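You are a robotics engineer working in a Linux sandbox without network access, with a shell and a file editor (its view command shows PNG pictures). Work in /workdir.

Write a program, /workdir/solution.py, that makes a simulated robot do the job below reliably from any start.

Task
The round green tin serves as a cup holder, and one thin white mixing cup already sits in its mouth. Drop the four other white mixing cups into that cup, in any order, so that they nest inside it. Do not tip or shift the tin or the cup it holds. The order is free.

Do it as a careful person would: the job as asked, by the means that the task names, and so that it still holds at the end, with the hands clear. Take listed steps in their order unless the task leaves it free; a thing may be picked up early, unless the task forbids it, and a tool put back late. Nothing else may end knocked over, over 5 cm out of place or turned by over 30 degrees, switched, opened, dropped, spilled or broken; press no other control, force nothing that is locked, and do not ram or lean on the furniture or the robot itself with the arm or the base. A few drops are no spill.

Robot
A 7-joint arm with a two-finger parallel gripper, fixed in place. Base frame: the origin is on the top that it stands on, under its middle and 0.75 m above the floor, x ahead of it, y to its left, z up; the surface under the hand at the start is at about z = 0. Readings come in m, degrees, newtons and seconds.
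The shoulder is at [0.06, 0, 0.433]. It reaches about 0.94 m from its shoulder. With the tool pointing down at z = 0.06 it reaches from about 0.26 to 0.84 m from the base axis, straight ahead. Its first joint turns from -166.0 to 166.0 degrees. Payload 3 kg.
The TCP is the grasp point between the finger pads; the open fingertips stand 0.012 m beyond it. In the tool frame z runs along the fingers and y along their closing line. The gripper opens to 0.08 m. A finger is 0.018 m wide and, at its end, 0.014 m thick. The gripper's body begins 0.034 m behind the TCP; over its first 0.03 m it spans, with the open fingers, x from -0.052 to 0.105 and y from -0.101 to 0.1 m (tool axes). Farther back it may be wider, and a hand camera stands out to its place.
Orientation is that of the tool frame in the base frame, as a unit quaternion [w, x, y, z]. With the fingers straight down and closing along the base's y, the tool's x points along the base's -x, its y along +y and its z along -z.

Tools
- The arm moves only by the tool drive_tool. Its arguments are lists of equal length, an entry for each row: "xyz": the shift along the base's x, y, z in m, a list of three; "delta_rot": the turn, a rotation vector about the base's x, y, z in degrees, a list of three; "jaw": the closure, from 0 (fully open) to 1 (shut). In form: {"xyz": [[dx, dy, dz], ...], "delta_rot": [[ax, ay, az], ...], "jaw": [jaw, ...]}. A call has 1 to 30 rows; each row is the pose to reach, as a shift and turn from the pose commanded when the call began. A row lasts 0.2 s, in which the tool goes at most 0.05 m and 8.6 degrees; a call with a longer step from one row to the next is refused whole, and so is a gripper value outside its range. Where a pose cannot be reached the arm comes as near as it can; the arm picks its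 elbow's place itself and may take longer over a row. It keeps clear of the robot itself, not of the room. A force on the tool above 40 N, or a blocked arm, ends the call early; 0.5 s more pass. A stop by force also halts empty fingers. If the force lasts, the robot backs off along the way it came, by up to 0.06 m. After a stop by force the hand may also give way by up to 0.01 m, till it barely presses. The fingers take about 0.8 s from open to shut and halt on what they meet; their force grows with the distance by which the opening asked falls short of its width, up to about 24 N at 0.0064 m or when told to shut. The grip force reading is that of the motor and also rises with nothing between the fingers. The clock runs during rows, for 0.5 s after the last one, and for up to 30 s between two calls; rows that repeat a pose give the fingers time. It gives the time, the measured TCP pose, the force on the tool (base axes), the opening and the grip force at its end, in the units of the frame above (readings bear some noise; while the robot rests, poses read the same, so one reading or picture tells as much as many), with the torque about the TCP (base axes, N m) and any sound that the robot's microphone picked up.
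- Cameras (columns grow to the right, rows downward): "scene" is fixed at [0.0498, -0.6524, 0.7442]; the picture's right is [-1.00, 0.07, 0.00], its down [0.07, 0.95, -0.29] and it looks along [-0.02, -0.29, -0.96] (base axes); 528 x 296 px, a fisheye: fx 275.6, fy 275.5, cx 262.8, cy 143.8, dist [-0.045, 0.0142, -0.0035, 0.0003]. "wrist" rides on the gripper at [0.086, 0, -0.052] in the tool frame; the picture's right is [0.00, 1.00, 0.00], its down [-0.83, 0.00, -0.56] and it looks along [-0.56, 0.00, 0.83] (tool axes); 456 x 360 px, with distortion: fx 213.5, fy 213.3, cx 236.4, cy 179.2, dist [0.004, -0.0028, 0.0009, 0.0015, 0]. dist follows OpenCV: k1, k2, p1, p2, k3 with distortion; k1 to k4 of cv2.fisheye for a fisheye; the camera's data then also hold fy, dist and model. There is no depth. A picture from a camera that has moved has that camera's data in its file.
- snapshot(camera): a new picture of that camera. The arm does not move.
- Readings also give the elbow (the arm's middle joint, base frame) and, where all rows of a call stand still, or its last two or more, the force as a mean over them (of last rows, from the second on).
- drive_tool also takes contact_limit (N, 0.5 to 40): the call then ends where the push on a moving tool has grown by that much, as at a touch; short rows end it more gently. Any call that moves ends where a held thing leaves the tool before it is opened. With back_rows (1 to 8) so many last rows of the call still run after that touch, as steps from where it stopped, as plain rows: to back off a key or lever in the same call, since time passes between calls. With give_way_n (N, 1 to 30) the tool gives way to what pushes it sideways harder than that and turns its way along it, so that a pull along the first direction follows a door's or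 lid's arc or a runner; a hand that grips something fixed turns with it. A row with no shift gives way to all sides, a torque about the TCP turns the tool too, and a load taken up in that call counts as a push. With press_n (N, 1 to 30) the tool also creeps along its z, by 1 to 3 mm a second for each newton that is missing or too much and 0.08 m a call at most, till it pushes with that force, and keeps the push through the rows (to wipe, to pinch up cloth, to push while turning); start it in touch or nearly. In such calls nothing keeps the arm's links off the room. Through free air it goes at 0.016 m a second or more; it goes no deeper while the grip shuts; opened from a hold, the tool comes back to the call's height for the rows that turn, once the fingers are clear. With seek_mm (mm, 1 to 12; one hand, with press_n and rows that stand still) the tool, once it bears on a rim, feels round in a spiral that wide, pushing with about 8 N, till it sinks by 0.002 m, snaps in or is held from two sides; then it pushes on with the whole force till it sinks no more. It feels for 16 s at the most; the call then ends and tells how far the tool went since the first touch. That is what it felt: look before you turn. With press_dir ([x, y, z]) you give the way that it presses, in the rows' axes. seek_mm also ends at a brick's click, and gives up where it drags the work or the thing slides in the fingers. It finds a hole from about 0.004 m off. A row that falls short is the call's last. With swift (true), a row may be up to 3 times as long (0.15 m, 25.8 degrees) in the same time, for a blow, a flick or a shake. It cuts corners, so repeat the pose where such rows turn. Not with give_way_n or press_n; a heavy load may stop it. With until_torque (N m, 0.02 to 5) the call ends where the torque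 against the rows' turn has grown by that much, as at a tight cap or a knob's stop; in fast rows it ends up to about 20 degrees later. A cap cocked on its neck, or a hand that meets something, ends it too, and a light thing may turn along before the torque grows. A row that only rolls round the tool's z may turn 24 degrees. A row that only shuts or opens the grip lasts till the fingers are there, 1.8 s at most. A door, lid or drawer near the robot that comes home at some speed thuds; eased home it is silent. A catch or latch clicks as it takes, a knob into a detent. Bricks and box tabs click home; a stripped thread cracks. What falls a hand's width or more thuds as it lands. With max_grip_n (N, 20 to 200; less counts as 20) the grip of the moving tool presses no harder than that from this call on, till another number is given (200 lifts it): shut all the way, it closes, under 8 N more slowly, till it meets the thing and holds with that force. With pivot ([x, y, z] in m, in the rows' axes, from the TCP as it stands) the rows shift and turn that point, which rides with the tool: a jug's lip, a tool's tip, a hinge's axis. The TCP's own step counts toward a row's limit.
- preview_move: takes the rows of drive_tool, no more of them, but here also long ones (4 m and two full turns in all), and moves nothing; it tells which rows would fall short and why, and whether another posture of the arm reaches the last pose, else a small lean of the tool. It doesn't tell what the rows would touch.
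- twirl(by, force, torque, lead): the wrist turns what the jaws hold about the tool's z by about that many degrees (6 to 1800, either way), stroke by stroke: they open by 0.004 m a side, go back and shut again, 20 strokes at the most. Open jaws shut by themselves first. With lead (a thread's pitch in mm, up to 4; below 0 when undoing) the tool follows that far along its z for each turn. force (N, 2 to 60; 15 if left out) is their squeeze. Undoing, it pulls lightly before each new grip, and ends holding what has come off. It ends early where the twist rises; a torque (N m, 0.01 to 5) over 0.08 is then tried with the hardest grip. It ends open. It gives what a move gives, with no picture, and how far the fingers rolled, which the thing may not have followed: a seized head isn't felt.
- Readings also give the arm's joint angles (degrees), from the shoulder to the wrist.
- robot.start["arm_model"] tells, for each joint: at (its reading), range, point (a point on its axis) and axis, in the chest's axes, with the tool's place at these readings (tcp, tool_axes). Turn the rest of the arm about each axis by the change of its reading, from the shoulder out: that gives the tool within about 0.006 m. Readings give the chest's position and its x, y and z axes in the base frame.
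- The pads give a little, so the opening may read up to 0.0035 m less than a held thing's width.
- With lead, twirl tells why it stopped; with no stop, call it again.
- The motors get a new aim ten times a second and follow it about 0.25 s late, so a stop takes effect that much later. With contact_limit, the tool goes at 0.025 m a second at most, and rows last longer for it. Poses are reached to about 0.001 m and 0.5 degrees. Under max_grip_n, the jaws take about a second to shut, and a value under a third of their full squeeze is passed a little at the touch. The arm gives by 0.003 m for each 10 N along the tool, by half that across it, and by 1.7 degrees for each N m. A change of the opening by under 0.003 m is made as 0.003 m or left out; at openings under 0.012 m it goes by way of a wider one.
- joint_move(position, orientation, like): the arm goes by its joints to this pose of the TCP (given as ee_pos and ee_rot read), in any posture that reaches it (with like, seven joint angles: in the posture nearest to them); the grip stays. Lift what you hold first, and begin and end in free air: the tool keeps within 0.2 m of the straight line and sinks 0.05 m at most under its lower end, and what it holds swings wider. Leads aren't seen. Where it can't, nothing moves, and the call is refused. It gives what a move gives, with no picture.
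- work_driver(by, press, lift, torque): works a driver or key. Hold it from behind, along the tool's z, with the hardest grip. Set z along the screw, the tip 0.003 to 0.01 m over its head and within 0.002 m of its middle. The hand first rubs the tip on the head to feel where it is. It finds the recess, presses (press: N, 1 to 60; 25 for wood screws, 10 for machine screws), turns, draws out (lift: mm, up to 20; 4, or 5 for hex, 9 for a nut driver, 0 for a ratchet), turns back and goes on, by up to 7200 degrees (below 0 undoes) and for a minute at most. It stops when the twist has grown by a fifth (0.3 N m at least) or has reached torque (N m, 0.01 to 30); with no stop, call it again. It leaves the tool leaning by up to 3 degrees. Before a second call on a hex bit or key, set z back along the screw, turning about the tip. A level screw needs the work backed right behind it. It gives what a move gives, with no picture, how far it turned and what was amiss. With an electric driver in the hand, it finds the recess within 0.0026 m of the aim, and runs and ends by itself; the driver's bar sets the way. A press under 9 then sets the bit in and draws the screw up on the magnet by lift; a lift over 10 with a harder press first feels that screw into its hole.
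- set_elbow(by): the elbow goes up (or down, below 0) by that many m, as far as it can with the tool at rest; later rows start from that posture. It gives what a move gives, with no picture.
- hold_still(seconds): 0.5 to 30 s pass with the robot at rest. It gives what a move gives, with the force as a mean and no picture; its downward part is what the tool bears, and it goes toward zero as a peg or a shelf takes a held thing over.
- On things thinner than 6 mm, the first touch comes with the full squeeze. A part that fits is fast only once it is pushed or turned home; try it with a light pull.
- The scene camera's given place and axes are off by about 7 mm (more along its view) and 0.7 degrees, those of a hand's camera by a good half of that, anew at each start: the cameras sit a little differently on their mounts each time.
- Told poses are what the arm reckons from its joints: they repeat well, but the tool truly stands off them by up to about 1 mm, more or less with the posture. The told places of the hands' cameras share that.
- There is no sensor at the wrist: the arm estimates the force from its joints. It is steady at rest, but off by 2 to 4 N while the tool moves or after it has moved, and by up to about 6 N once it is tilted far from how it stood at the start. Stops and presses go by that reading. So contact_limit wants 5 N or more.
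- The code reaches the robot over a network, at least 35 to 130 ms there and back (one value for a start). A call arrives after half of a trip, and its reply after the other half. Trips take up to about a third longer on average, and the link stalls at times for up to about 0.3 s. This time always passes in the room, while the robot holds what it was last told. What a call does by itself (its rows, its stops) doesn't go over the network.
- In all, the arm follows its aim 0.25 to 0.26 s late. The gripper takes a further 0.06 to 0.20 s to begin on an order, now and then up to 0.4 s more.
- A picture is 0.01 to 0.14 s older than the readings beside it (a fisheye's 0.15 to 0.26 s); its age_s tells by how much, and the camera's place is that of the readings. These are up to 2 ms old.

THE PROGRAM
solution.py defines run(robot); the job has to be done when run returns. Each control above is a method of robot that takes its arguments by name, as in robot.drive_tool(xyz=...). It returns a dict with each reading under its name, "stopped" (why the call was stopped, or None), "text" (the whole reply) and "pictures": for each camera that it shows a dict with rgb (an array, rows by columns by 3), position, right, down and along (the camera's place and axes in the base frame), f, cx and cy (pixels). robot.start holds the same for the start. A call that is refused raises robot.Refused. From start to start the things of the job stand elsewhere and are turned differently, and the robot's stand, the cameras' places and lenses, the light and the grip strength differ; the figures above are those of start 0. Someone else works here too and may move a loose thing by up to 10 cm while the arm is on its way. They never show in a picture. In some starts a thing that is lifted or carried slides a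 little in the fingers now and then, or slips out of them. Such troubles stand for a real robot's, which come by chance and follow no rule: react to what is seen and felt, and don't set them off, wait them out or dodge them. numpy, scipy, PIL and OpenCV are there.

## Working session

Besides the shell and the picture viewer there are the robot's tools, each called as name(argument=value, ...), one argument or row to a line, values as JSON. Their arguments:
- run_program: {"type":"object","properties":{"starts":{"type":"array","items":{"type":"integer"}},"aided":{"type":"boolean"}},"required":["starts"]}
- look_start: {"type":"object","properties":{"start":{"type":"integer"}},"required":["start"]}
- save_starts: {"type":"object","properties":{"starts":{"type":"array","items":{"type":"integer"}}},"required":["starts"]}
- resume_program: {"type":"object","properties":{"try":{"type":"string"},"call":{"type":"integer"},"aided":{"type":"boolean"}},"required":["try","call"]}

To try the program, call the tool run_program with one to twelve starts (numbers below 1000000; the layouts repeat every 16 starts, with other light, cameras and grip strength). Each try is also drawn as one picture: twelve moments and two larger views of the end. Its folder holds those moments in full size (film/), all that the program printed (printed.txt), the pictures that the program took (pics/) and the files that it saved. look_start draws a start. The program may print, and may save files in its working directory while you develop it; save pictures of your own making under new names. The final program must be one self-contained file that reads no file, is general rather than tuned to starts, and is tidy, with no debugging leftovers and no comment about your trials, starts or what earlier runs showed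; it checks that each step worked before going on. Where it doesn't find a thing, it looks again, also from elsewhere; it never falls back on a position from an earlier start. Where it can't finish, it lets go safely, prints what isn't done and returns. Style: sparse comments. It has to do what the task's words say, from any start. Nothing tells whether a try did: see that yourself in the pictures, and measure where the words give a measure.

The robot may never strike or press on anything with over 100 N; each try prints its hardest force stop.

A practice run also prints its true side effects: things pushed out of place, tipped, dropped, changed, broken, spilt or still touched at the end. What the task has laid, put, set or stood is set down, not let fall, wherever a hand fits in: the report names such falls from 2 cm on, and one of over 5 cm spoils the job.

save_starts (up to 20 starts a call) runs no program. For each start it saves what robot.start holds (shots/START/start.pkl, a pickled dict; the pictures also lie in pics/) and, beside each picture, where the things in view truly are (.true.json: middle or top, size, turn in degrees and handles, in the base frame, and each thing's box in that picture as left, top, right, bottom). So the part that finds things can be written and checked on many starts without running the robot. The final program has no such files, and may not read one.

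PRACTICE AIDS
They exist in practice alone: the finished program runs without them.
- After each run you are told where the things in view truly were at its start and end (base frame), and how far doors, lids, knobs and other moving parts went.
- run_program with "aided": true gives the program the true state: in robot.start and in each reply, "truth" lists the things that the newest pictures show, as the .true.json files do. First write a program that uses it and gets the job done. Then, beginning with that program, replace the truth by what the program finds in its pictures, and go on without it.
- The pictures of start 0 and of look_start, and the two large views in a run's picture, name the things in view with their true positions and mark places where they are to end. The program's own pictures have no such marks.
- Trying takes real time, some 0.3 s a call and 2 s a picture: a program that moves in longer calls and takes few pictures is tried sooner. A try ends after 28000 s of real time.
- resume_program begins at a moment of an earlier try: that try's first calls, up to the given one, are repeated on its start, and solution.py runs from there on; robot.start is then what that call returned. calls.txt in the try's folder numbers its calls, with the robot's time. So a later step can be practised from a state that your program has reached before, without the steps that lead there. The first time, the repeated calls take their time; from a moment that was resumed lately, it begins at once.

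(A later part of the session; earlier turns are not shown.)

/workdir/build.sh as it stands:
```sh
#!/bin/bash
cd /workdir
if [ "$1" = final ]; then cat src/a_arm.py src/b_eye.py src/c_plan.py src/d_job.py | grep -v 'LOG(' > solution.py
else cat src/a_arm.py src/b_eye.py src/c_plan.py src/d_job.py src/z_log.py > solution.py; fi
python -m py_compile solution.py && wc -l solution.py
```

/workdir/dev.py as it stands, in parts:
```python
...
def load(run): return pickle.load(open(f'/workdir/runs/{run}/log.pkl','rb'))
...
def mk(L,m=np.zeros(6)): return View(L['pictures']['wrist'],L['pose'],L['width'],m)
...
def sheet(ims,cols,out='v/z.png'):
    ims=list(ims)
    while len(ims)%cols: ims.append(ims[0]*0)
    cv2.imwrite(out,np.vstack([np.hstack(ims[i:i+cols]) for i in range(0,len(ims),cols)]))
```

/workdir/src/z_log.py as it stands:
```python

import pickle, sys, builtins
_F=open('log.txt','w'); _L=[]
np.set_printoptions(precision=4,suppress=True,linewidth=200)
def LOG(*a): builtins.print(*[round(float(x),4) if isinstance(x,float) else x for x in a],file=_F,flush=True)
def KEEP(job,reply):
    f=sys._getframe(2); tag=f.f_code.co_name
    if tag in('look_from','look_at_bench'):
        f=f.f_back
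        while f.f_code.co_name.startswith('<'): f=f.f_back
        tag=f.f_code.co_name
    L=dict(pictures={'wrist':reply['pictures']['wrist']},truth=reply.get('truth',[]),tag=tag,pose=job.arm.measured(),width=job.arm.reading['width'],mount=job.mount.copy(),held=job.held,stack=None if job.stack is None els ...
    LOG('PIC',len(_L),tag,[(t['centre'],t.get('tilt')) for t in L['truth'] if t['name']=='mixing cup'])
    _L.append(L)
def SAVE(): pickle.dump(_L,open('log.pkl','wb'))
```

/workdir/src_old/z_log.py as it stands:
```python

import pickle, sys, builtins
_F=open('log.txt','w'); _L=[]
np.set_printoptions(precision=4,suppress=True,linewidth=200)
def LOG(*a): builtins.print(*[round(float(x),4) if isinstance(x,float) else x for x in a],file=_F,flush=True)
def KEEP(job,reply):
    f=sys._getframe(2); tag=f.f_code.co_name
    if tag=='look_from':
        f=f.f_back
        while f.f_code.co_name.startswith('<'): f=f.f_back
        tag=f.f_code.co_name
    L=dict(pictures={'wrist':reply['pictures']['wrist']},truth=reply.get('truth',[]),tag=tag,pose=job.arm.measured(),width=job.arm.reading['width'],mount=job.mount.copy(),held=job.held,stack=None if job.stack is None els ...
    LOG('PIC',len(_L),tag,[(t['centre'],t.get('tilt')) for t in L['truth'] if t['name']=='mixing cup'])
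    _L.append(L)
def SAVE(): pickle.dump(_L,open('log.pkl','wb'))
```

```bash
cd /workdir && sed -i 's/held=job.held,/held=job.held and tuple(job.held),/' src/z_log.py && ./build.sh && for s in 26 23; do echo == $s; grep -n -A22 -m2 '^pinch' runs/013_start$s/log.txt | tail -24 | cut -c1-260; done
```

```text
990 solution.py
== 26
--
60:pinch [0.2198 0.0729 0.046 ] (30, -1, -20, 0) 2.1769 0.0275 [0.3147 0.093  0.245 ]
61-preview every row is in reach
62-drive [0.3141 0.093  0.2449] [97. 18. 17.] err [-0.6  0.  -0.1] 0.1 F [0.8, -0.9, -1.6] w 0.0343  [  45  -19  -36  166    5   49 -109] 83.0
63-drive [0.285  0.0892 0.1444] [96. 18. 17.] err [-0.4 -0.6 -0.4] 0.1 F [0.4, -0.6, -0.6] w 0.0343  [  57    7  -37  167   43   33 -139] 84.6
64-PIC 15 confirm [([0.777, 0.066, 0.023], 0), ([0.218, 0.077, 0.023], 0), ([0.45, 0.02, 0.123], 0), ([0.92, 0.12, 0.023], 0)]
65-confirm 0.6733 [0.2196 0.0748 0.0478] []
66-drive [0.2658 0.0895 0.0783] [94. 19. 16.] err [ 0.1 -0.   0.3] 0.1 F [-0.2, -1.5, -0.8] w 0.0343  [  54   26  -25  161   73   32 -162] 86.2
67-PIC 16 confirm [([0.777, 0.066, 0.023], 0), ([0.207, -0.013, 0.023], 0), ([0.45, 0.02, 0.123], 0), ([0.92, 0.12, 0.023], 0)]
68-confirm 0.2574 [0.2131 0.0778 0.0461] []
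69-drive [0.3147 0.0921 0.2449] [97. 18. 17.] err [ 0.  -0.9 -0.1] 0.1 F [-1.2, -1.2, -2.0] w 0.0343  [  48  -20  -40  166    3   49 -108] 89.0
70-drive [0.3147 0.0921 0.2448] [97. 18. 17.] err [ 0.  -0.9 -0.2] 0.1 F [-1.1, -1.1, -2.1] w 0.0798  [  48  -20  -40  166    3   49 -108] 90.2
71-drive [0.39   0.0155 0.3099] [ 0.  0. 25.] err [ 0.4 -0.1 -0.1] 0.2 F [-1.0, -0.6, -1.8] w 0.0798  [ 24 -13 -22 149  -4  68   4] 95.0
72-PIC 17 survey [([0.777, 0.066, 0.023], 0), ([0.207, -0.013, 0.023], 0), ([0.45, 0.02, 0.123], 0), ([0.92, 0.12, 0.023], 0), ([0.45, 0.02, 0.118], 0)]
73-drive [0.5394 0.0223 0.32  ] [ 0. -0. 12.] err [-0.1 -0.3  0. ] 0.2 F [-1.4, -1.0, 0.1] w 0.0798  [ 24   4 -21 130   1  59  -1] 96.9
74-PIC 18 survey [([0.777, 0.066, 0.023], 0), ([0.207, -0.013, 0.023], 0), ([0.45, 0.02, 0.123], 0), ([0.92, 0.12, 0.023], 0)]
75-drive [0.719  0.0304 0.2595] [0. 0. 0.] err [-0.3 -0.7 -0.5] 0.2 F [-0.6, -0.2, 1.0] w 0.0798  [ 21  32 -20 101  14  49  -9] 99.0
76-PIC 19 survey [([0.777, 0.066, 0.023], 0), ([0.207, -0.013, 0.023], 0), ([0.45, 0.02, 0.123], 0), ([0.92, 0.12, 0.023], 0)]
77-survey [(0.7595408419240287, array([0.7757, 0.0643, 0.046 ])), (0.6929427571895486, array([0.9192, 0.1178, 0.046 ])), (0.6110683026680418, array([ 0.2066, -0.0145,  0.046 ]))]
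78-pinch [ 0.2066 -0.0145  0.046 ] (315, -1, 20, 7) 2.9949 0.0249 [ 0.295  -0.0429  0.245 ]
79-preview every row is in reach
80-drive [ 0.2948 -0.0429  0.245 ] [59. -5. 28.] err [-0.2  0.   0. ] 0.4 F [1.1, -1.3, -1.4] w 0.0337  [ 17 -17 -28 165 -13  60 -47] 114.6
81-drive [ 0.2668 -0.0434  0.145 ] [61. -6. 28.] err [-1.  -0.4  0.8] 0.1 F [0.8, -1.5, 0.1] w 0.0337  [ 20   6 -28 169  -2  35 -55] 116.2
82-PIC 20 confirm [([0.777, 0.066, 0.023], 0), ([0.207, -0.013, 0.023], 0), ([0.45, 0.02, 0.123], 0), ([0.92, 0.12, 0.023], 0)]
== 23
--
57:pinch [0.3046 0.028  0.046 ] (45, 1, 0, 0) 3.4402 0.0283 [0.3627 0.056  0.245 ]
58-preview every row is in reach
59-drive [0.3771 0.0446 0.2479] [-33.  -7.  11.] err [-0.1 -0.4 -0.4] 0.3 F [1.4, -1.1, 1.0] w 0.0339  [ -4 -13  15 163  -5  41  40] 84.9
60-drive [0.3625 0.0563 0.2455] [-56.  -8.  12.] err [-0.2  0.3  0.5] 0.1 F [0.7, -0.1, 3.1] w 0.0339  [ -5 -14  20 164  -4  42  62] 86.7
61-drive [0.3472 0.0595 0.1443] [-57.  -8.  12.] err [-0.7  0.3 -0.2] 0.2 F [1.1, -1.3, 3.3] w 0.0339  [ -9   8  18 164 -29  23  83] 88.3
62-PIC 14 confirm [([0.306, 0.029, 0.023], 0), ([0.813, -0.009, 0.023], 0), ([0.45, -0.02, 0.123], 0), ([0.192, -0.112, 0.023], 0), ([0.45, -0.02, 0.118], 0)]
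63-confirm 0.7261 [0.3055 0.0291 0.0466] []
64-drive [0.3385 0.0625 0.0778] [-58.  -8.  12.] err [-0.3  0.1  0.3] 0.2 F [-0.4, 0.4, 2.2] w 0.0339  [  1  24   4 158 -52  14 102] 90.0
65-PIC 15 confirm [([0.232, 0.048, 0.023], 0), ([0.813, -0.009, 0.023], 0), ([0.45, -0.02, 0.123], 0), ([0.192, -0.112, 0.023], 0), ([0.45, -0.02, 0.118], 0)]
66-confirm 0.1589 [0.3102 0.0309 0.0456] [array([0.2323, 0.0483, 0.046 ])]
67-drive [0.362  0.0562 0.2448] [-56.  -8.  12.] err [-0.7  0.2 -0.2] 0.1 F [-0.1, -1.0, 3.1] w 0.0339  [ -6 -15  22 164  -3  42  62] 92.9
68-drive [0.3621 0.0562 0.2448] [-56.  -8.  12.] err [-0.6  0.2 -0.2] 0.1 F [-0.1, -0.9, 3.0] w 0.0796  [ -6 -15  22 164  -3  42  62] 94.2
69-drive [ 0.389  -0.0172  0.31  ] [-0.  0. 25.] err [-0.5  0.2  0. ] 0.2 F [0.7, 1.1, 0.8] w 0.0796  [ -7 -12   4 149   1  68  -1] 96.6
70-PIC 16 survey [([0.232, 0.048, 0.023], 0), ([0.813, -0.009, 0.023], 0), ([0.45, -0.02, 0.123], 0), ([0.192, -0.112, 0.023], 0), ([0.45, -0.02, 0.118], 0)]
71-drive [ 0.5394 -0.0254  0.32  ] [-0.  0. 12.] err [ 0.1 -0.1  0. ] 0.3 F [-0.6, -0.3, 3.2] w 0.0796  [ -7   4   4 130   0  59   0] 98.5
72-PIC 17 survey [([0.232, 0.048, 0.023], 0), ([0.813, -0.009, 0.023], 0), ([0.45, -0.02, 0.123], 0), ([0.192, -0.112, 0.023], 0), ([0.45, -0.02, 0.118], 0)]
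73-drive [ 0.7187 -0.0347  0.2599] [ 0. -0.  0.] err [-0.4  0.1 -0.1] 0.2 F [0.7, -1.5, 2.5] w 0.0796  [ -6  31   3 102  -2  48   1] 100.7
74-PIC 18 survey [([0.232, 0.048, 0.023], 0), ([0.813, -0.009, 0.023], 0), ([0.45, -0.02, 0.123], 0), ([0.192, -0.112, 0.023], 0), ([0.45, -0.02, 0.118], 0)]
75-survey [(0.751930834633105, array([0.2316, 0.0478, 0.046 ])), (0.7470396083546054, array([ 0.1909, -0.1124,  0.046 ])), (0.6352146211107979, array([ 0.8105, -0.0091,  0.046 ]))]
76-pinch [0.2316 0.0478 0.046 ] (0, -1, 20, 0) 4.0204 0.0283 [0.3318 0.0478 0.245 ]
77-preview every row is in reach
78-drive [0.3317 0.0476 0.2449] [ 83. -18.  17.] err [-0.1 -0.2 -0.1] 0.2 F [0.4, -0.3, 3.6] w 0.0335  [  4 -15  14 165 -15  50 -64] 116.8
79-drive [0.2993 0.0546 0.1447] [ 80. -17.  18.] err [-0.7  0.7 -0.1] 0.3 F [1.9, -0.9, 4.8] w 0.0335  [  1   6  14 167 -34  32 -44] 118.5
```

run_program(
  starts=[31,32,33,34,35,36,37,38,39,40,41,42],
  aided=true,
)

```text
start 31: the program ran to its end; ended at 228 s after 130 calls; force stops 0; side effects: none; picture: runs/014_start31/film.png
truly, at the start (base frame, m): mixing cup middle [0.479, 0.4, 0.023], turned 9.0 degrees; cup top [0.304, 0.332, 0.1], turned 45.0 degrees; mixing cup middle [0.235, 0.206, 0.023], turned 155.0 degrees; mixing cup middle [0.383, 0.489, 0.023], turned -73.0 degrees; mixing cup middle [0.596, 0.694, 0.023], turned -131.0 degrees; mixing cup middle [0.304, 0.332, 0.117], turned 45.0 degrees; tea tin middle [0.304, 0.332, 0.06], turned 45.0 degrees; fume fan rotor middle [0.03, 0.494, 0.07], turned to -0.0 degrees (shut 0.0, open 360.0); circuit board jig middle [0.202, 0.506, 0.007], turned 45.0 degrees; soldering iron middle [0.247, 0.623, 0.033], turned 45.0 degrees; fume fan middle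 [0.028, 0.495, 0.065], turned 65.0 degrees; solder reel middle [0.122, 0.561, 0.013], turned 45.0 degrees; soldering heat dial middle [0.048, 0.662, 0.075], turned to 0.0 degrees (shut 0.0, open 140.0); small gear middle [0.117, 0.392, 0.008], turned 45.0 degrees; soldering iron rest middle [0.233, 0.636, 0.021], turned -135.0 degrees
truly, at the end (base frame, m): mixing cup middle [0.304, 0.333, 0.138], turned -19.0 degrees; cup top [0.304, 0.332, 0.1], turned 45.0 degrees; mixing cup middle [0.304, 0.332, 0.125], turned 128.0 degrees; mixing cup middle [0.304, 0.333, 0.131], turned -117.0 degrees; mixing cup middle [0.304, 0.333, 0.146], turned 147.0 degrees; mixing cup middle [0.304, 0.332, 0.118], turned 45.0 degrees; tea tin middle [0.304, 0.332, 0.06], turned 45.0 degrees; fume fan switch middle [0.033, 0.493, 0.143], turned to -22.0 degrees (shut -22.0, open 22.0); small gear middle [0.117, 0.392, 0.008], turned 45.0 degrees; large gear middle [0.071, 0.354, 0.008], turned 45.0 degrees; circuit board jig middle [0.202, 0.506, 0.007], turned 45.0 degrees; sponge middle [0.011, 0.272, 0.016]; fume fan rotor middle [0.03, 0.494, 0.07], turned to -0.0 degrees (shut 0.0, open 360.0)
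truly, parts that move: fume fan rotor turns from 0 (shut) to 360 (open) degrees: -0 at the start, -0 to -0 on the way, -0 at the end; soldering heat dial turns from 0 (shut) to 140 (open) degrees: 0 at the start, 0 to 0 on the way, 0 at the end; fume fan switch turns from -22 (shut) to 22 (open) degrees: -22 at the start, -22 to -22 on the way, -22 at the end; ultrasonic bath start button slides from 0 (shut) to 2 (open) mm: -0 at the start, -0 to -0 on the way, -0 at the end; tweezers leg turns from 0 (shut) to 6 (open) degrees: -0 at the start, -0 to -0 on the way, -0 at the end; charger mode switch turns from -22 (shut) to 22 (open) degrees: -22 at the start, -22 to -22 on the way, -22 at the end; charger start button slides from 0 (shut) to 2 (open) mm: -0 at the start, -0 to -0 on the way, -0 at the end; servo tester dial turns from 0 (shut) to 140 (open) degrees: 0 at the start, 0 to 0 on the way, 0 at the end
SLID 0.73 [0.004 0.001 0.002] pick
SLID 0.76 [0.003 0.001 0.003] pick
RETRY 131.9
Done: all four cups are nested in the tin's cup.

start 32: the program ran to its end; ended at 202 s after 118 calls; force stops 0; side effects: none; picture: runs/014_start32/film.png
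truly, at the start (base frame, m): mixing cup middle [0.125, -0.485, 0.023], turned -83.0 degrees; cup top [0.02, -0.45, 0.1], turned -90.0 degrees; mixing cup middle [0.042, -0.214, 0.023], turned -168.0 degrees; mixing cup middle [0.07, -0.644, 0.023], turned 56.0 degrees; mixing cup middle [0.086, -0.798, 0.023], turned -86.0 degrees; mixing cup middle [0.02, -0.45, 0.117], turned -90.0 degrees; tea tin middle [0.02, -0.45, 0.06], turned -90.0 degrees; fume fan switch middle [0.325, -0.372, 0.143], turned to -22.0 degrees (shut -22.0, open 22.0); circuit board jig middle [0.215, -0.5, 0.007], turned -90.0 degrees; small gear middle [0.195, -0.36, 0.008], turned -90.0 degrees; large gear middle [0.2, -0.3, 0.008], turned -90.0 degrees; fume fan rotor middle [0.329, -0.371, 0.07], turned to -0.0 degrees (shut 0.0, open 360.0); soldering iron middle [0.266, -0.615, 0.033], turned -90.0 degrees
truly, at the end (base frame, m): mixing cup middle [0.02, -0.45, 0.126], turned -139.0 degrees; cup top [0.02, -0.45, 0.101], turned -90.0 degrees; mixing cup middle [0.02, -0.45, 0.137], turned 159.0 degrees; mixing cup middle [0.02, -0.45, 0.132], turned 40.0 degrees; mixing cup middle [0.02, -0.45, 0.142], turned -141.0 degrees; mixing cup middle [0.02, -0.45, 0.118], turned -90.0 degrees; tea tin middle [0.02, -0.45, 0.06], turned -90.0 degrees; fume fan switch middle [0.325, -0.372, 0.143], turned to -22.0 degrees (shut -22.0, open 22.0); small gear middle [0.195, -0.36, 0.008], turned -90.0 degrees; large gear middle [0.2, -0.3, 0.008], turned -90.0 degrees; sponge middle [0.185, -0.2, 0.016]; ultrasonic bath start button middle [0.257, -0.202, 0.047], slid to -0.0 (shut 0.0, open 0.002); fume fan rotor middle [0.329, -0.371, 0.07], turned to -0.0 degrees (shut 0.0, open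 360.0); ultrasonic bath lid middle [0.33, -0.14, 0.146], turned -90.0 degrees; circuit board jig middle [0.215, -0.5, 0.007], turned -90.0 degrees
truly, parts that move: fume fan switch turns from -22 (shut) to 22 (open) degrees: -22 at the start, -22 to -22 on the way, -22 at the end; fume fan rotor turns from 0 (shut) to 360 (open) degrees: -0 at the start, -0 to -0 on the way, -0 at the end; ultrasonic bath start button slides from 0 (shut) to 2 (open) mm: -0 at the start, -0 to -0 on the way, -0 at the end; tweezers leg turns from 0 (shut) to 6 (open) degrees: -0 at the start, -0 to -0 on the way, -0 at the end; charger mode switch turns from -22 (shut) to 22 (open) degrees: -22 at the start, -22 to -22 on the way, -22 at the end; charger start button slides from 0 (shut) to 2 (open) mm: -0 at the start, -0 to -0 on the way, -0 at the end; soldering heat dial turns from 0 (shut) to 140 (open) degrees: 0 at the start, 0 to 0 on the way, 0 at the end; servo tester dial turns from 0 (shut) to 140 (open) degrees: 0 at the start, 0 to 0 on the way, 0 at the end
Done: all four cups are nested in the tin's cup.

start 33: the program ran to its end; ended at 197 s after 116 calls; force stops 0; side effects: none; picture: runs/014_start33/film.png
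truly, at the start (base frame, m): mixing cup middle [0.578, -0.043, 0.023], turned 114.0 degrees; cup top [0.45, 0.02, 0.1], turned 0.0 degrees; mixing cup middle [0.242, -0.052, 0.023], turned -153.0 degrees; mixing cup middle [0.694, 0.112, 0.023], turned -38.0 degrees; mixing cup middle [0.868, 0.041, 0.023], turned -177.0 degrees; mixing cup middle [0.45, 0.02, 0.117], turned 0.0 degrees; spray can middle [0.52, 0.56, 0.661], turned 0.0 degrees; spray can middle [0.6, 0.56, 0.661], turned 20.0 degrees; fume fan rotor middle [0.37, 0.329, 0.07], turned to -0.0 degrees (shut 0.0, open 360.0); soldering station switch middle [0.548, 0.427, 0.077], turned to -22.0 degrees (shut -22.0, open 22.0); soldering heat dial middle [0.502, 0.434, 0.075], turned to 0.0 degrees (shut 0.0, open 140.0); soldering iron middle [0.615, 0.266, 0.033], turned 0.0 degrees; fume fan middle [0.37, 0.33, 0.065], turned 20.0 degrees; circuit board jig middle [0.5, 0.215, 0.007], turned 0.0 degrees; tea tin middle [0.45, 0.02, 0.06], turned 0.0 degrees; solder reel middle [0.483, 0.31, 0.013], turned 0.0 degrees
truly, at the end (base frame, m): mixing cup middle [0.45, 0.02, 0.126], turned 104.0 degrees; cup top [0.45, 0.02, 0.1], turned 0.0 degrees; mixing cup middle [0.45, 0.02, 0.132], turned -166.0 degrees; mixing cup middle [0.45, 0.02, 0.137], turned -79.0 degrees; mixing cup middle [0.45, 0.02, 0.142], turned 164.0 degrees; mixing cup middle [0.45, 0.02, 0.118], turned 0.0 degrees; tea tin middle [0.45, 0.02, 0.06], turned 0.0 degrees; small gear middle [0.36, 0.195, 0.008], turned 0.0 degrees; large gear middle [0.3, 0.2, 0.008], turned 0.0 degrees; circuit board jig middle [0.5, 0.215, 0.007], turned 0.0 degrees; sponge middle [0.2, 0.185, 0.016]; fume fan rotor middle [0.37, 0.329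, 0.07], turned to -0.0 degrees (shut 0.0, open 360.0)
truly, parts that move: fume fan rotor turns from 0 (shut) to 360 (open) degrees: -0 at the start, -0 to -0 on the way, -0 at the end; soldering station switch turns from -22 (shut) to 22 (open) degrees: -22 at the start, -22 to -22 on the way, -22 at the end; soldering heat dial turns from 0 (shut) to 140 (open) degrees: 0 at the start, 0 to 0 on the way, 0 at the end; fume fan switch turns from -22 (shut) to 22 (open) degrees: -22 at the start, -22 to -22 on the way, -22 at the end; ultrasonic bath start button slides from 0 (shut) to 2 (open) mm: -0 at the start, -0 to -0 on the way, -0 at the end; tweezers leg turns from 0 (shut) to 6 (open) degrees: -0 at the start, -0 to -0 on the way, -0 at the end; charger mode switch turns from -22 (shut) to 22 (open) degrees: -22 at the start, -22 to -22 on the way, -22 at the end; charger start button slides from 0 (shut) to 2 (open) mm: -0 at the start, -0 to -0 on the way, -0 at the end
Done: all four cups are nested in the tin's cup.

start 34: the program ran to its end; ended at 202 s after 116 calls; force stops 0; side effects: none; picture: runs/014_start34/film.png
truly, at the start (base frame, m): mixing cup middle [0.594, -0.063, 0.023], turned -114.0 degrees; cup top [0.45, 0.02, 0.1], turned 0.0 degrees; mixing cup middle [0.261, -0.06, 0.023], turned 94.0 degrees; mixing cup middle [0.688, 0.113, 0.023], turned -26.0 degrees; mixing cup middle [0.821, 0.049, 0.023], turned -34.0 degrees; mixing cup middle [0.45, 0.02, 0.117], turned 0.0 degrees; tea tin middle [0.45, 0.02, 0.06], turned 0.0 degrees
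truly, at the end (base frame, m): mixing cup middle [0.45, 0.02, 0.126], turned -139.0 degrees; cup top [0.45, 0.02, 0.101], turned 0.0 degrees; mixing cup middle [0.45, 0.02, 0.132], turned 99.0 degrees; mixing cup middle [0.45, 0.02, 0.139], turned -43.0 degrees; mixing cup middle [0.45, 0.02, 0.144], turned -44.0 degrees; mixing cup middle [0.45, 0.02, 0.118], turned 0.0 degrees; tea tin middle [0.45, 0.02, 0.06], turned 0.0 degrees; small gear middle [0.36, 0.195, 0.008], turned 0.0 degrees; large gear middle [0.3, 0.2, 0.008], turned 0.0 degrees; circuit board jig middle [0.5, 0.215, 0.007], turned 0.0 degrees; sponge middle [0.2, 0.185, 0.016]; fume fan rotor middle [0.37, 0.329, 0.07], turned to -0.0 degrees (shut 0.0, open 360.0)
truly, parts that move: fume fan rotor turns from 0 (shut) to 360 (open) degrees: -0 at the start, -0 to -0 on the way, -0 at the end; fume fan switch turns from -22 (shut) to 22 (open) degrees: -22 at the start, -22 to -22 on the way, -22 at the end; ultrasonic bath start button slides from 0 (shut) to 2 (open) mm: -0 at the start, -0 to -0 on the way, -0 at the end; tweezers leg turns from 0 (shut) to 6 (open) degrees: -0 at the start, -0 to -0 on the way, -0 at the end; servo tester dial turns from 0 (shut) to 140 (open) degrees: 0 at the start, 0 to 0 on the way, 0 at the end; servo tester switch turns from -22 (shut) to 22 (open) degrees: -22 at the start, -22 to -22 on the way, -22 at the end; charger mode switch turns from -22 (shut) to 22 (open) degrees: -22 at the start, -22 to -22 on the way, -22 at the end; charger start button slides from 0 (shut) to 2 (open) mm: -0 at the start, -0 to -0 on the way, -0 at the end
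SLID 0.66 [0.005 0.002 0.004] pick
SLID 0.7 [ 0.004 -0.    -0.002] sight
Done: all four cups are nested in the tin's cup.

start 35: the program ran to its end; ended at 201 s after 118 calls; force stops 0; side effects: none; picture: runs/014_start35/film.png
truly, at the start (base frame, m): mixing cup middle [0.319, -0.404, 0.023], turned -169.0 degrees; cup top [0.297, -0.269, 0.1], turned -45.0 degrees; mixing cup middle [0.119, -0.167, 0.023], turned 40.0 degrees; mixing cup middle [0.472, -0.343, 0.023], turned -144.0 degrees; mixing cup middle [0.473, -0.517, 0.023], turned 107.0 degrees; fume fan switch middle [0.457, 0.003, 0.143], turned to -22.0 degrees (shut -22.0, open 22.0); spray can middle [0.728, 0.064, 0.661], turned -45.0 degrees; spray can middle [0.785, 0.007, 0.661], turned -25.0 degrees; parts bin middle [0.587, 0.262, 0.635], turned -45.0 degrees; soldering heat dial middle [0.627, -0.012, 0.075], turned to 0.0 degrees (shut 0.0, open 140.0); top left parts cabinet drawer middle [0.786, 0.192, 0.233], slid to 0.0 (shut 0.0, open 0.125); fume fan rotor middle [0.459, 0.006, 0.07], turned to -0.0 degrees (shut 0.0, open 360.0); soldering station switch middle [0.654, -0.05, 0.077], turned to -22.0 degrees (shut -22.0, open 22.0); shock absorber middle [0.765, 0.199, 0.213], turned 45.0 degrees; shock absorber middle [0.793, 0.17, 0.213], turned 45.0 degrees; fume fan middle [0.46, 0.007, 0.065], turned -25.0 degrees
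truly, at the end (base frame, m): mixing cup middle [0.297, -0.268, 0.126], turned 176.0 degrees; cup top [0.297, -0.269, 0.1], turned -45.0 degrees; mixing cup middle [0.297, -0.269, 0.137], turned -4.0 degrees; mixing cup middle [0.297, -0.269, 0.131], turned -154.0 degrees; mixing cup middle [0.296, -0.269, 0.142], turned 86.0 degrees; mixing cup middle [0.297, -0.269, 0.118], turned -45.0 degrees; tea tin middle [0.297, -0.269, 0.06], turned -45.0 degrees; small gear middle [0.357, -0.081, 0.008], turned -45.0 degrees; circuit board jig middle [0.47, -0.166, 0.007], turned -45.0 degrees; large gear middle [0.318, -0.035, 0.008], turned -45.0 degrees
truly, parts that move: fume fan switch turns from -22 (shut) to 22 (open) degrees: -22 at the start, -22 to -22 on the way, -22 at the end; soldering heat dial turns from 0 (shut) to 140 (open) degrees: 0 at the start, 0 to 0 on the way, 0 at the end; top left parts cabinet drawer slides from 0 (shut) to 125 (open) mm: 0 at the start, 0 to 0 on the way, 0 at the end; fume fan rotor turns from 0 (shut) to 360 (open) degrees: -0 at the start, -0 to -0 on the way, -0 at the end; soldering station switch turns from -22 (shut) to 22 (open) degrees: -22 at the start, -22 to -22 on the way, -22 at the end; ultrasonic bath start button slides from 0 (shut) to 2 (open) mm: -0 at the start, -0 to -0 on the way, -0 at the end; tweezers leg turns from 0 (shut) to 6 (open) degrees: -0 at the start, -0 to -0 on the way, -0 at the end; charger mode switch turns from -22 (shut) to 22 (open) degrees: -22 at the start, -22 to -22 on the way, -22 at the end
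SLID 0.74 [0.002 0.001 0.003] sight
SLID 0.79 [ 0.004  0.    -0.   ] sight
SLID 0.77 [-0.002  0.     0.004] sight
SLID 0.71 [0.001 0.    0.004] sight
Done: all four cups are nested in the tin's cup.

start 36: the program ran to its end; ended at 200 s after 117 calls; force stops 0; side effects: none; picture: runs/014_start36/film.png
truly, at the start (base frame, m): mixing cup middle [0.718, -0.041, 0.023], turned 115.0 degrees; cup top [0.45, 0.02, 0.1], turned 0.0 degrees; mixing cup middle [0.379, 0.117, 0.023], turned 87.0 degrees; mixing cup middle [0.594, 0.089, 0.023], turned -119.0 degrees; mixing cup middle [0.872, 0.015, 0.023], turned 104.0 degrees; mixing cup middle [0.45, 0.02, 0.117], turned 0.0 degrees; tea tin middle [0.45, 0.02, 0.06], turned 0.0 degrees
truly, at the end (base frame, m): mixing cup middle [0.45, 0.02, 0.138], turned 103.0 degrees; cup top [0.45, 0.02, 0.1], turned 0.0 degrees; mixing cup middle [0.45, 0.02, 0.126], turned 139.0 degrees; mixing cup middle [0.45, 0.02, 0.132], turned 163.0 degrees; mixing cup middle [0.45, 0.02, 0.143], turned 167.0 degrees; mixing cup middle [0.45, 0.02, 0.118], turned 0.0 degrees; tea tin middle [0.45, 0.02, 0.06], turned 0.0 degrees; small gear middle [0.36, 0.195, 0.008], turned 0.0 degrees; large gear middle [0.3, 0.2, 0.008], turned 0.0 degrees; circuit board jig middle [0.5, 0.215, 0.007], turned 0.0 degrees; sponge middle [0.2, 0.185, 0.016]; fume fan rotor middle [0.37, 0.329, 0.07], turned to -0.0 degrees (shut 0.0, open 360.0)
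truly, parts that move: fume fan rotor turns from 0 (shut) to 360 (open) degrees: -0 at the start, -0 to -0 on the way, -0 at the end; fume fan switch turns from -22 (shut) to 22 (open) degrees: -22 at the start, -22 to -22 on the way, -22 at the end; ultrasonic bath start button slides from 0 (shut) to 2 (open) mm: -0 at the start, -0 to -0 on the way, -0 at the end; tweezers leg turns from 0 (shut) to 6 (open) degrees: -0 at the start, -0 to -0 on the way, -0 at the end; charger mode switch turns from -22 (shut) to 22 (open) degrees: -22 at the start, -22 to -22 on the way, -22 at the end; charger start button slides from 0 (shut) to 2 (open) mm: -0 at the start, -0 to -0 on the way, -0 at the end; servo tester dial turns from 0 (shut) to 140 (open) degrees: 0 at the start, 0 to 0 on the way, 0 at the end; soldering heat dial turns from 0 (shut) to 140 (open) degrees: 0 at the start, 0 to 0 on the way, 0 at the end
Done: all four cups are nested in the tin's cup.

start 37: the program ran to its end; ended at 226 s after 131 calls; force stops 0; side effects: none; picture: runs/014_start37/film.png
truly, at the start (base frame, m): mixing cup middle [0.785, -0.054, 0.023], turned -180.0 degrees; cup top [0.45, 0.02, 0.1], turned 0.0 degrees; mixing cup middle [0.345, 0.11, 0.023], turned 176.0 degrees; mixing cup middle [0.556, 0.097, 0.023], turned 158.0 degrees; mixing cup middle [0.798, 0.083, 0.023], turned 92.0 degrees; mixing cup middle [0.45, 0.02, 0.117], turned 0.0 degrees; tea tin middle [0.45, 0.02, 0.06], turned 0.0 degrees
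truly, at the end (base frame, m): mixing cup middle [0.451, 0.02, 0.137], turned 140.0 degrees; cup top [0.45, 0.02, 0.1], turned 0.0 degrees; mixing cup middle [0.451, 0.02, 0.131], turned -160.0 degrees; mixing cup middle [0.45, 0.02, 0.126], turned 109.0 degrees; mixing cup middle [0.45, 0.02, 0.142], turned 50.0 degrees; mixing cup middle [0.45, 0.02, 0.118], turned 0.0 degrees; tea tin middle [0.45, 0.02, 0.06], turned 0.0 degrees; small gear middle [0.36, 0.195, 0.008], turned 0.0 degrees; large gear middle [0.3, 0.2, 0.008], turned 0.0 degrees; circuit board jig middle [0.5, 0.215, 0.007], turned 0.0 degrees; sponge middle [0.2, 0.185, 0.016]; fume fan rotor middle [0.37, 0.329, 0.07], turned to -0.0 degrees (shut 0.0, open 360.0)
truly, parts that move: tweezers leg turns from 0 (shut) to 6 (open) degrees: -0 at the start, -0 to -0 on the way, -0 at the end; fume fan switch turns from -22 (shut) to 22 (open) degrees: -22 at the start, -22 to -22 on the way, -22 at the end; fume fan rotor turns from 0 (shut) to 360 (open) degrees: -0 at the start, -0 to -0 on the way, -0 at the end; ultrasonic bath start button slides from 0 (shut) to 2 (open) mm: -0 at the start, -0 to -0 on the way, -0 at the end; servo tester dial turns from 0 (shut) to 140 (open) degrees: 0 at the start, 0 to 0 on the way, 0 at the end; servo tester switch turns from -22 (shut) to 22 (open) degrees: -22 at the start, -22 to -22 on the way, -22 at the end; charger mode switch turns from -22 (shut) to 22 (open) degrees: -22 at the start, -22 to -22 on the way, -22 at the end; charger start button slides from 0 (shut) to 2 (open) mm: -0 at the start, -0 to -0 on the way, -0 at the end
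SLID 0.7 [0.003 0.001 0.004] pick
RETRY 86.7
SLID 0.65 [ 0.002 -0.001  0.004] sight
SLID 0.67 [ 0.001 -0.002  0.004] sight
Done: all four cups are nested in the tin's cup.

start 38: the program ran to its end; ended at 182 s after 80 calls; force stops 0; side effects: none; picture: runs/014_start38/film.png
truly, at the start (base frame, m): mixing cup middle [0.605, -0.043, 0.023], turned 10.0 degrees; cup top [0.45, 0.02, 0.1], turned 0.0 degrees; mixing cup middle [0.213, -0.036, 0.023], turned 172.0 degrees; mixing cup middle [0.57, 0.095, 0.023], turned 53.0 degrees; mixing cup middle [0.873, -0.018, 0.023], turned -81.0 degrees; mixing cup middle [0.45, 0.02, 0.117], turned 0.0 degrees; fume fan rotor middle [0.37, 0.329, 0.07], turned to -0.0 degrees (shut 0.0, open 360.0); soldering iron middle [0.615, 0.266, 0.033], turned 0.0 degrees; circuit board jig middle [0.5, 0.215, 0.007], turned 0.0 degrees; soldering station switch middle [0.548, 0.427, 0.077], turned to -22.0 degrees (shut -22.0, open 22.0); soldering heat dial middle [0.502, 0.434, 0.075], turned to 0.0 degrees (shut 0.0, open 140.0); fume fan middle [0.37, 0.33, 0.065], turned 20.0 degrees; solder reel middle [0.483, 0.31, 0.013], turned 0.0 degrees; tea tin middle [0.45, 0.02, 0.06], turned 0.0 degrees; soldering iron rest middle [0.615, 0.285, 0.021], turned -180.0 degrees; small gear middle [0.36, 0.195, 0.008], turned 0.0 degrees
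truly, at the end (base frame, m): mixing cup middle [0.605, -0.043, 0.023], turned 10.0 degrees; cup top [0.45, 0.02, 0.1], turned 0.0 degrees; mixing cup middle [0.213, -0.036, 0.023], turned 172.0 degrees; mixing cup middle [0.57, 0.095, 0.023], turned 52.0 degrees; mixing cup middle [0.873, -0.018, 0.023], turned -81.0 degrees; mixing cup middle [0.45, 0.02, 0.117], turned 0.0 degrees; tea tin middle [0.45, 0.02, 0.06], turned 0.0 degrees; fume fan switch middle [0.372, 0.325, 0.143], turned to -22.0 degrees (shut -22.0, open 22.0); small gear middle [0.36, 0.195, 0.008], turned 0.0 degrees; large gear middle [0.3, 0.2, 0.008], turned 0.0 degrees; fume fan rotor middle [0.37, 0.329, 0.07], turned to -0.0 degrees (shut 0.0, open 360.0); circuit board jig middle [0.5, 0.215, 0.007], turned 0.0 degrees; sponge middle [0.2, 0.185, 0.016]; fume fan middle [0.37, 0.33, 0.065], turned 20.0 degrees; ultrasonic bath start button middle [0.202, 0.257, 0.047], slid to -0.0 (shut 0.0, open 0.002); solder reel middle [0.483, 0.31, 0.013], turned 0.0 degrees
truly, parts that move: fume fan rotor turns from 0 (shut) to 360 (open) degrees: -0 at the start, -0 to -0 on the way, -0 at the end; soldering station switch turns from -22 (shut) to 22 (open) degrees: -22 at the start, -22 to -22 on the way, -22 at the end; soldering heat dial turns from 0 (shut) to 140 (open) degrees: 0 at the start, 0 to 0 on the way, 0 at the end; fume fan switch turns from -22 (shut) to 22 (open) degrees: -22 at the start, -22 to -22 on the way, -22 at the end; ultrasonic bath start button slides from 0 (shut) to 2 (open) mm: -0 at the start, -0 to -0 on the way, -0 at the end; tweezers leg turns from 0 (shut) to 6 (open) degrees: -0 at the start, -0 to -0 on the way, -0 at the end; charger mode switch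 turns from -22 (shut) to 22 (open) degrees: -22 at the start, -22 to -22 on the way, -22 at the end; servo tester dial turns from 0 (shut) to 140 (open) degrees: 0 at the start, 0 to 0 on the way, 0 at the end
Not done: 4 of the 4 cups are not nested; the cup could not be lined up with the stack.

start 39: the program ran to its end; ended at 207 s after 119 calls; force stops 0; side effects: none; picture: runs/014_start39/film.png
truly, at the start (base frame, m): mixing cup middle [0.306, 0.029, 0.023], turned 1.0 degrees; cup top [0.45, -0.02, 0.1], turned 180.0 degrees; mixing cup middle [0.813, -0.009, 0.023], turned 53.0 degrees; mixing cup middle [0.348, -0.086, 0.023], turned -177.0 degrees; mixing cup middle [0.192, -0.112, 0.023], turned -172.0 degrees; mixing cup middle [0.45, -0.02, 0.117], turned 180.0 degrees; tea tin middle [0.45, -0.02, 0.06], turned 180.0 degrees
truly, at the end (base frame, m): mixing cup middle [0.45, -0.02, 0.13], turned 40.0 degrees; cup top [0.45, -0.02, 0.1], turned 180.0 degrees; mixing cup middle [0.45, -0.02, 0.143], turned 25.0 degrees; mixing cup middle [0.45, -0.02, 0.123], turned 154.0 degrees; mixing cup middle [0.45, -0.02, 0.138], turned 173.0 degrees; mixing cup middle [0.45, -0.02, 0.118], turned 180.0 degrees; tea tin middle [0.45, -0.02, 0.06], turned 180.0 degrees; fume fan switch middle [0.528, -0.325, 0.143], turned to -22.0 degrees (shut -22.0, open 22.0); circuit board jig middle [0.4, -0.215, 0.007], turned 180.0 degrees; small gear middle [0.54, -0.195, 0.008], turned 180.0 degrees; soldering iron middle [0.285, -0.266, 0.033], turned -180.0 degrees; fume fan rotor middle [0.529, -0.329, 0.07], turned to -0.0 degrees (shut 0.0, open 360.0); solder reel middle [0.417, -0.31, 0.013], turned 180.0 degrees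; large gear middle [0.6, -0.2, 0.008], turned 180.0 degrees; fume fan middle [0.53, -0.33, 0.065], turned -160.0 degrees; soldering iron rest middle [0.285, -0.285, 0.021], turned 0.0 degrees
truly, parts that move: fume fan switch turns from -22 (shut) to 22 (open) degrees: -22 at the start, -22 to -22 on the way, -22 at the end; fume fan rotor turns from 0 (shut) to 360 (open) degrees: -0 at the start, -0 to -0 on the way, -0 at the end; ultrasonic bath start button slides from 0 (shut) to 2 (open) mm: -0 at the start, -0 to -0 on the way, -0 at the end; tweezers leg turns from 0 (shut) to 6 (open) degrees: -0 at the start, -0 to -0 on the way, -0 at the end; charger mode switch turns from -22 (shut) to 22 (open) degrees: -22 at the start, -22 to -22 on the way, -22 at the end
SLID 0.76 [0.005 0.002 0.   ] pick
SLID 0.73 [0.004 0.001 0.003] pick
SLID 0.8 [ 0.002 -0.002 -0.004] sight
SLID 0.65 [0.004 0.001 0.002] pick
Done: all four cups are nested in the tin's cup.

start 40: the program ran to its end; ended at 195 s after 116 calls; force stops 0; side effects: none; picture: runs/014_start40/film.png
truly, at the start (base frame, m): mixing cup middle [0.745, 0.01, 0.023], turned -44.0 degrees; cup top [0.45, 0.02, 0.1], turned 0.0 degrees; mixing cup middle [0.446, 0.132, 0.023], turned 0.0 degrees; mixing cup middle [0.599, 0.005, 0.023], turned -53.0 degrees; mixing cup middle [0.906, -0.036, 0.023], turned -6.0 degrees; fume fan switch middle [0.372, 0.325, 0.143], turned to -22.0 degrees (shut -22.0, open 22.0); mixing cup middle [0.45, 0.02, 0.117], turned 0.0 degrees; fume fan rotor middle [0.37, 0.329, 0.07], turned to -0.0 degrees (shut 0.0, open 360.0); soldering iron middle [0.615, 0.266, 0.033], turned 0.0 degrees; soldering station switch middle [0.548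, 0.427, 0.077], turned to -22.0 degrees (shut -22.0, open 22.0); circuit board jig middle [0.5, 0.215, 0.007], turned 0.0 degrees; fume fan middle [0.37, 0.33, 0.065], turned 20.0 degrees; soldering heat dial middle [0.502, 0.434, 0.075], turned to 0.0 degrees (shut 0.0, open 140.0); solder reel middle [0.483, 0.31, 0.013], turned 0.0 degrees; tea tin middle [0.45, 0.02, 0.06], turned 0.0 degrees; soldering iron rest middle [0.615, 0.285, 0.021], turned -180.0 degrees
truly, at the end (base frame, m): mixing cup middle [0.45, 0.02, 0.136], turned -70.0 degrees; cup top [0.45, 0.02, 0.1], turned 0.0 degrees; mixing cup middle [0.45, 0.02, 0.123], turned -59.0 degrees; mixing cup middle [0.45, 0.02, 0.131], turned -67.0 degrees; mixing cup middle [0.45, 0.02, 0.141], turned -42.0 degrees; mixing cup middle [0.45, 0.02, 0.118], turned 0.0 degrees; tea tin middle [0.45, 0.02, 0.06], turned 0.0 degrees; small gear middle [0.36, 0.195, 0.008], turned 0.0 degrees; large gear middle [0.3, 0.2, 0.008], turned 0.0 degrees; circuit board jig middle [0.5, 0.215, 0.007], turned 0.0 degrees; sponge middle [0.2, 0.185, 0.016]; fume fan rotor middle [0.37, 0.329, 0.07], turned to -0.0 degrees (shut 0.0, open 360.0)
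truly, parts that move: fume fan switch turns from -22 (shut) to 22 (open) degrees: -22 at the start, -22 to -22 on the way, -22 at the end; fume fan rotor turns from 0 (shut) to 360 (open) degrees: -0 at the start, -0 to -0 on the way, -0 at the end; soldering station switch turns from -22 (shut) to 22 (open) degrees: -22 at the start, -22 to -22 on the way, -22 at the end; soldering heat dial turns from 0 (shut) to 140 (open) degrees: 0 at the start, 0 to 0 on the way, 0 at the end; ultrasonic bath start button slides from 0 (shut) to 2 (open) mm: -0 at the start, -0 to -0 on the way, -0 at the end; tweezers leg turns from 0 (shut) to 6 (open) degrees: -0 at the start, -0 to -0 on the way, -0 at the end; servo tester dial turns from 0 (shut) to 140 (open) degrees: 0 at the start, 0 to 0 on the way, 0 at the end; servo tester switch turns from -22 (shut) to 22 (open) degrees: -22 at the start, -22 to -22 on the way, -22 at the end
Done: all four cups are nested in the tin's cup.

start 41: the program ran to its end; ended at 235 s after 132 calls; force stops 0; side effects: none; picture: runs/014_start41/film.png
truly, at the start (base frame, m): mixing cup middle [0.588, -0.039, 0.023], turned 103.0 degrees; cup top [0.45, 0.02, 0.1], turned 0.0 degrees; mixing cup middle [0.341, 0.0, 0.023], turned -124.0 degrees; mixing cup middle [0.496, 0.12, 0.023], turned -12.0 degrees; mixing cup middle [0.764, 0.083, 0.023], turned 102.0 degrees; fume fan switch middle [0.372, 0.325, 0.143], turned to -22.0 degrees (shut -22.0, open 22.0); parts bin middle [0.28, 0.6, 0.635], turned 0.0 degrees; fume fan rotor middle [0.37, 0.329, 0.07], turned to -0.0 degrees (shut 0.0, open 360.0); ultrasonic bath lid middle [0.14, 0.33, 0.146], turned 0.0 degrees; fume fan middle [0.37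, 0.33, 0.065], turned 20.0 degrees; spray can middle [0.52, 0.56, 0.661], turned 0.0 degrees; soldering heat dial middle [0.502, 0.434, 0.075], turned to 0.0 degrees (shut 0.0, open 140.0); shock absorber middle [0.451, 0.681, 0.213], turned 90.0 degrees; top left parts cabinet drawer middle [0.471, 0.691, 0.233], slid to 0.0 (shut 0.0, open 0.125); crawler wheel middle [0.02, 0.53, 0.593], turned 34.0 degrees; shock absorber middle [0.491, 0.681, 0.213], turned 90.0 degrees
truly, at the end (base frame, m): mixing cup middle [0.45, 0.02, 0.139], turned 95.0 degrees; cup top [0.45, 0.02, 0.1], turned 0.0 degrees; mixing cup middle [0.45, 0.02, 0.126], turned -129.0 degrees; mixing cup middle [0.45, 0.02, 0.131], turned -100.0 degrees; mixing cup middle [0.45, 0.02, 0.147], turned 107.0 degrees; mixing cup middle [0.45, 0.02, 0.118], turned 0.0 degrees; tea tin middle [0.45, 0.02, 0.06], turned 0.0 degrees; small gear middle [0.36, 0.195, 0.008], turned 0.0 degrees; large gear middle [0.3, 0.2, 0.008], turned 0.0 degrees; circuit board jig middle [0.5, 0.215, 0.007], turned 0.0 degrees; sponge middle [0.2, 0.185, 0.016]
truly, parts that move: fume fan switch turns from -22 (shut) to 22 (open) degrees: -22 at the start, -22 to -22 on the way, -22 at the end; fume fan rotor turns from 0 (shut) to 360 (open) degrees: -0 at the start, -0 to -0 on the way, -0 at the end; soldering heat dial turns from 0 (shut) to 140 (open) degrees: 0 at the start, 0 to 0 on the way, 0 at the end; top left parts cabinet drawer slides from 0 (shut) to 125 (open) mm: 0 at the start, 0 to 0 on the way, 0 at the end; ultrasonic bath start button slides from 0 (shut) to 2 (open) mm: -0 at the start, -0 to -0 on the way, -0 at the end; tweezers leg turns from 0 (shut) to 6 (open) degrees: -0 at the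 start, -0 to -0 on the way, -0 at the end; servo tester dial turns from 0 (shut) to 140 (open) degrees: 0 at the start, 0 to 0 on the way, 0 at the end; servo tester switch turns from -22 (shut) to 22 (open) degrees: -22 at the start, -22 to -22 on the way, -22 at the end
RETRY 135.4
SLID 0.74 [-0.     0.     0.004] sight
Done: all four cups are nested in the tin's cup.

start 42: the program ran to its end; ended at 230 s after 131 calls; force stops 0; side effects: none; picture: runs/014_start42/film.png
truly, at the start (base frame, m): mixing cup middle [0.777, 0.066, 0.023], turned -116.0 degrees; cup top [0.45, 0.02, 0.1], turned 0.0 degrees; mixing cup middle [0.218, 0.077, 0.023], turned -101.0 degrees; mixing cup middle [0.584, 0.087, 0.023], turned -140.0 degrees; mixing cup middle [0.92, 0.12, 0.023], turned 42.0 degrees; mixing cup middle [0.45, 0.02, 0.117], turned 0.0 degrees; tea tin middle [0.45, 0.02, 0.06], turned 0.0 degrees
truly, at the end (base frame, m): mixing cup middle [0.45, 0.02, 0.138], turned -109.0 degrees; cup top [0.45, 0.02, 0.1], turned 0.0 degrees; mixing cup middle [0.449, 0.02, 0.131], turned -132.0 degrees; mixing cup middle [0.45, 0.02, 0.123], turned 179.0 degrees; mixing cup middle [0.45, 0.02, 0.146], turned 91.0 degrees; mixing cup middle [0.45, 0.02, 0.118], turned 0.0 degrees; tea tin middle [0.45, 0.02, 0.06], turned 0.0 degrees; small gear middle [0.36, 0.195, 0.008], turned 0.0 degrees; large gear middle [0.3, 0.2, 0.008], turned 0.0 degrees; circuit board jig middle [0.5, 0.215, 0.007], turned 0.0 degrees; sponge middle [0.2, 0.185, 0.016]; fume fan rotor middle [0.37, 0.329, 0.07], turned to -0.0 degrees (shut 0.0, open 360.0)
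truly, parts that move: fume fan rotor turns from 0 (shut) to 360 (open) degrees: -0 at the start, -0 to -0 on the way, -0 at the end; ultrasonic bath start button slides from 0 (shut) to 2 (open) mm: -0 at the start, -0 to -0 on the way, -0 at the end; fume fan switch turns from -22 (shut) to 22 (open) degrees: -22 at the start, -22 to -22 on the way, -22 at the end; tweezers leg turns from 0 (shut) to 6 (open) degrees: -0 at the start, -0 to -0 on the way, -0 at the end; servo tester dial turns from 0 (shut) to 140 (open) degrees: 0 at the start, 0 to 0 on the way, 0 at the end; servo tester switch turns from -22 (shut) to 22 (open) degrees: -22 at the start, -22 to -22 on the way, -22 at the end; charger mode switch turns from -22 (shut) to 22 (open) degrees: -22 at the start, -22 to -22 on the way, -22 at the end; charger start button slides from 0 (shut) to 2 (open) mm: -0 at the start, -0 to -0 on the way, -0 at the end
RETRY 85.6
Done: all four cups are nested in the tin's cup.
```

```bash
cd /workdir && grep -v '^drive\|^PIC' runs/014_start38/log.txt | cut -c1-220 | head -50; python - <<'EOF'
from dev import *
log=load('014_start38')
print([(i,L['tag']) for i,L in enumerate(log)])
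ims=[]
for i,L in enumerate(log):
    if L['tag']=='sight' and len(ims)<3:
        v=mk(L,L['mount']); ims.append(cv2.resize(v.rgb[...,::-1],None,fx=1.3,fy=1.3))
sheet(ims,3)
EOF
```

```text
search 24.829 0.437 [0.6073 0.2642 0.1388]
search -10.171 0.5729 [0.4446 0.0139 0.1473]
calib 0.6501 [0.4457 0.0199 0.1437]
calib 0.5195 [0.4514 0.0177 0.1396]
calib 0.6263 [0.4538 0.0231 0.1393]
tin [ 0.0028 -0.0003  0.0004 -0.0856  0.3069 -0.0034] [0.4501 0.0212 0.14  ]
survey [(0.6057945191255268, array([ 0.8761, -0.0163,  0.046 ])), (0.5141374128214263, array([0.5694, 0.0964, 0.046 ]))]
survey [(0.6057945191255268, array([ 0.8761, -0.0163,  0.046 ])), (0.5133886779574242, array([0.569 , 0.0963, 0.046 ]))]
survey [(0.6274562789814634, array([ 0.8782, -0.0162,  0.046 ])), (0.5420049959651879, array([0.5716, 0.097 , 0.046 ]))]
survey [(0.6385928001080151, array([ 0.8774, -0.0159,  0.046 ])), (0.5404956536200491, array([0.5712, 0.097 , 0.046 ])), (0.505493573242787, array([ 0.608 , -0.0423,  0.046 ]))]
refined [ 0.0035 -0.0024 -0.0054 -0.4496  0.1521  0.1753] [0.4496 0.0211 0.14  ]
pinch [0.5712 0.097  0.046 ] (330, -1, 0, 0) 0.5257 0.0283 [0.6055 0.0772 0.245 ]
preview every row is in reach
confirm 0.5086 [0.5691 0.0957 0.046 ] []
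confirm 0.5845 [0.5696 0.0946 0.0464] []
held 0.6754 [array([-0.0005,  0.0382,  0.015 ]), array([ 0.0495,  0.2054, -0.9774])]
held 0.6177 [array([0.0007, 0.0404, 0.0131]), array([ 0.0229,  0.2552, -0.9666])]
sight 0.4267 [-0.0001 -0.      0.0003]
held 0.6322 [array([0.0009, 0.0404, 0.0129]), array([ 0.0231,  0.2579, -0.9659])]
measure (0.6469107108514202, array([0.4499, 0.0206, 0.1392]), array([-0.0222, -0.0154,  0.9996]))
held 0.6866 [array([0.0009, 0.0407, 0.0131]), array([ 0.0243,  0.2653, -0.9639])]
sight 0.4492 [-0.0007  0.0004  0.0004]
held 0.6862 [array([0.001 , 0.0407, 0.0131]), array([ 0.0224,  0.2627, -0.9646])]
measure (0.6471444083322294, array([0.4501, 0.0207, 0.1391]), array([-0.0266, -0.0157,  0.9995]))
held 0.7006 [array([0.0011, 0.0404, 0.0129]), array([ 0.0239,  0.2638, -0.9643])]
sight 0.4625 [-0.001   0.0002  0.0004]
held 0.6915 [array([0.0012, 0.0406, 0.0129]), array([ 0.0215,  0.2645, -0.9642])]
measure (0.6311799235260849, array([0.45  , 0.0207, 0.1391]), array([-0.0251, -0.0156,  0.9996]))
held 0.6921 [array([0.0012, 0.0405, 0.0128]), array([ 0.0211,  0.2664, -0.9636])]
sight 0.4601 [-0.0006  0.0004  0.0005]
held 0.6905 [array([0.0011, 0.0406, 0.0127]), array([ 0.0215,  0.2698, -0.9627])]
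measure (0.6376597620325652, array([0.4501, 0.0207, 0.1396]), array([-0.0168, -0.0145,  0.9998]))
[(0, 'stack_candidates'), (1, 'stack_candidates'), (2, 'find_tin'), (3, 'find_tin'), (4, 'find_tin'), (5, 'survey'), (6, 'survey'), (7, 'survey'), (8, 'survey'), (9, 'survey'), (10, 'survey'), (11, 'survey'), (12, 'survey'), (13, 'confirm'), (14, 'confirm'), (15, 'pick'), (16, 'sight'), (17, 'place'), (18, 'measure_top'), (19, 'measure_top'), (20, 'sight'), (21, 'place'), (22, 'measure_top'), (23, 'measure_top'), (24, 'sight'), (25, 'place'), (26, 'measure_top'), (27, 'measure_top'), (28, 'sight'), (29, 'place'), (30, 'measure_top'), (31, 'measure_top')]
```

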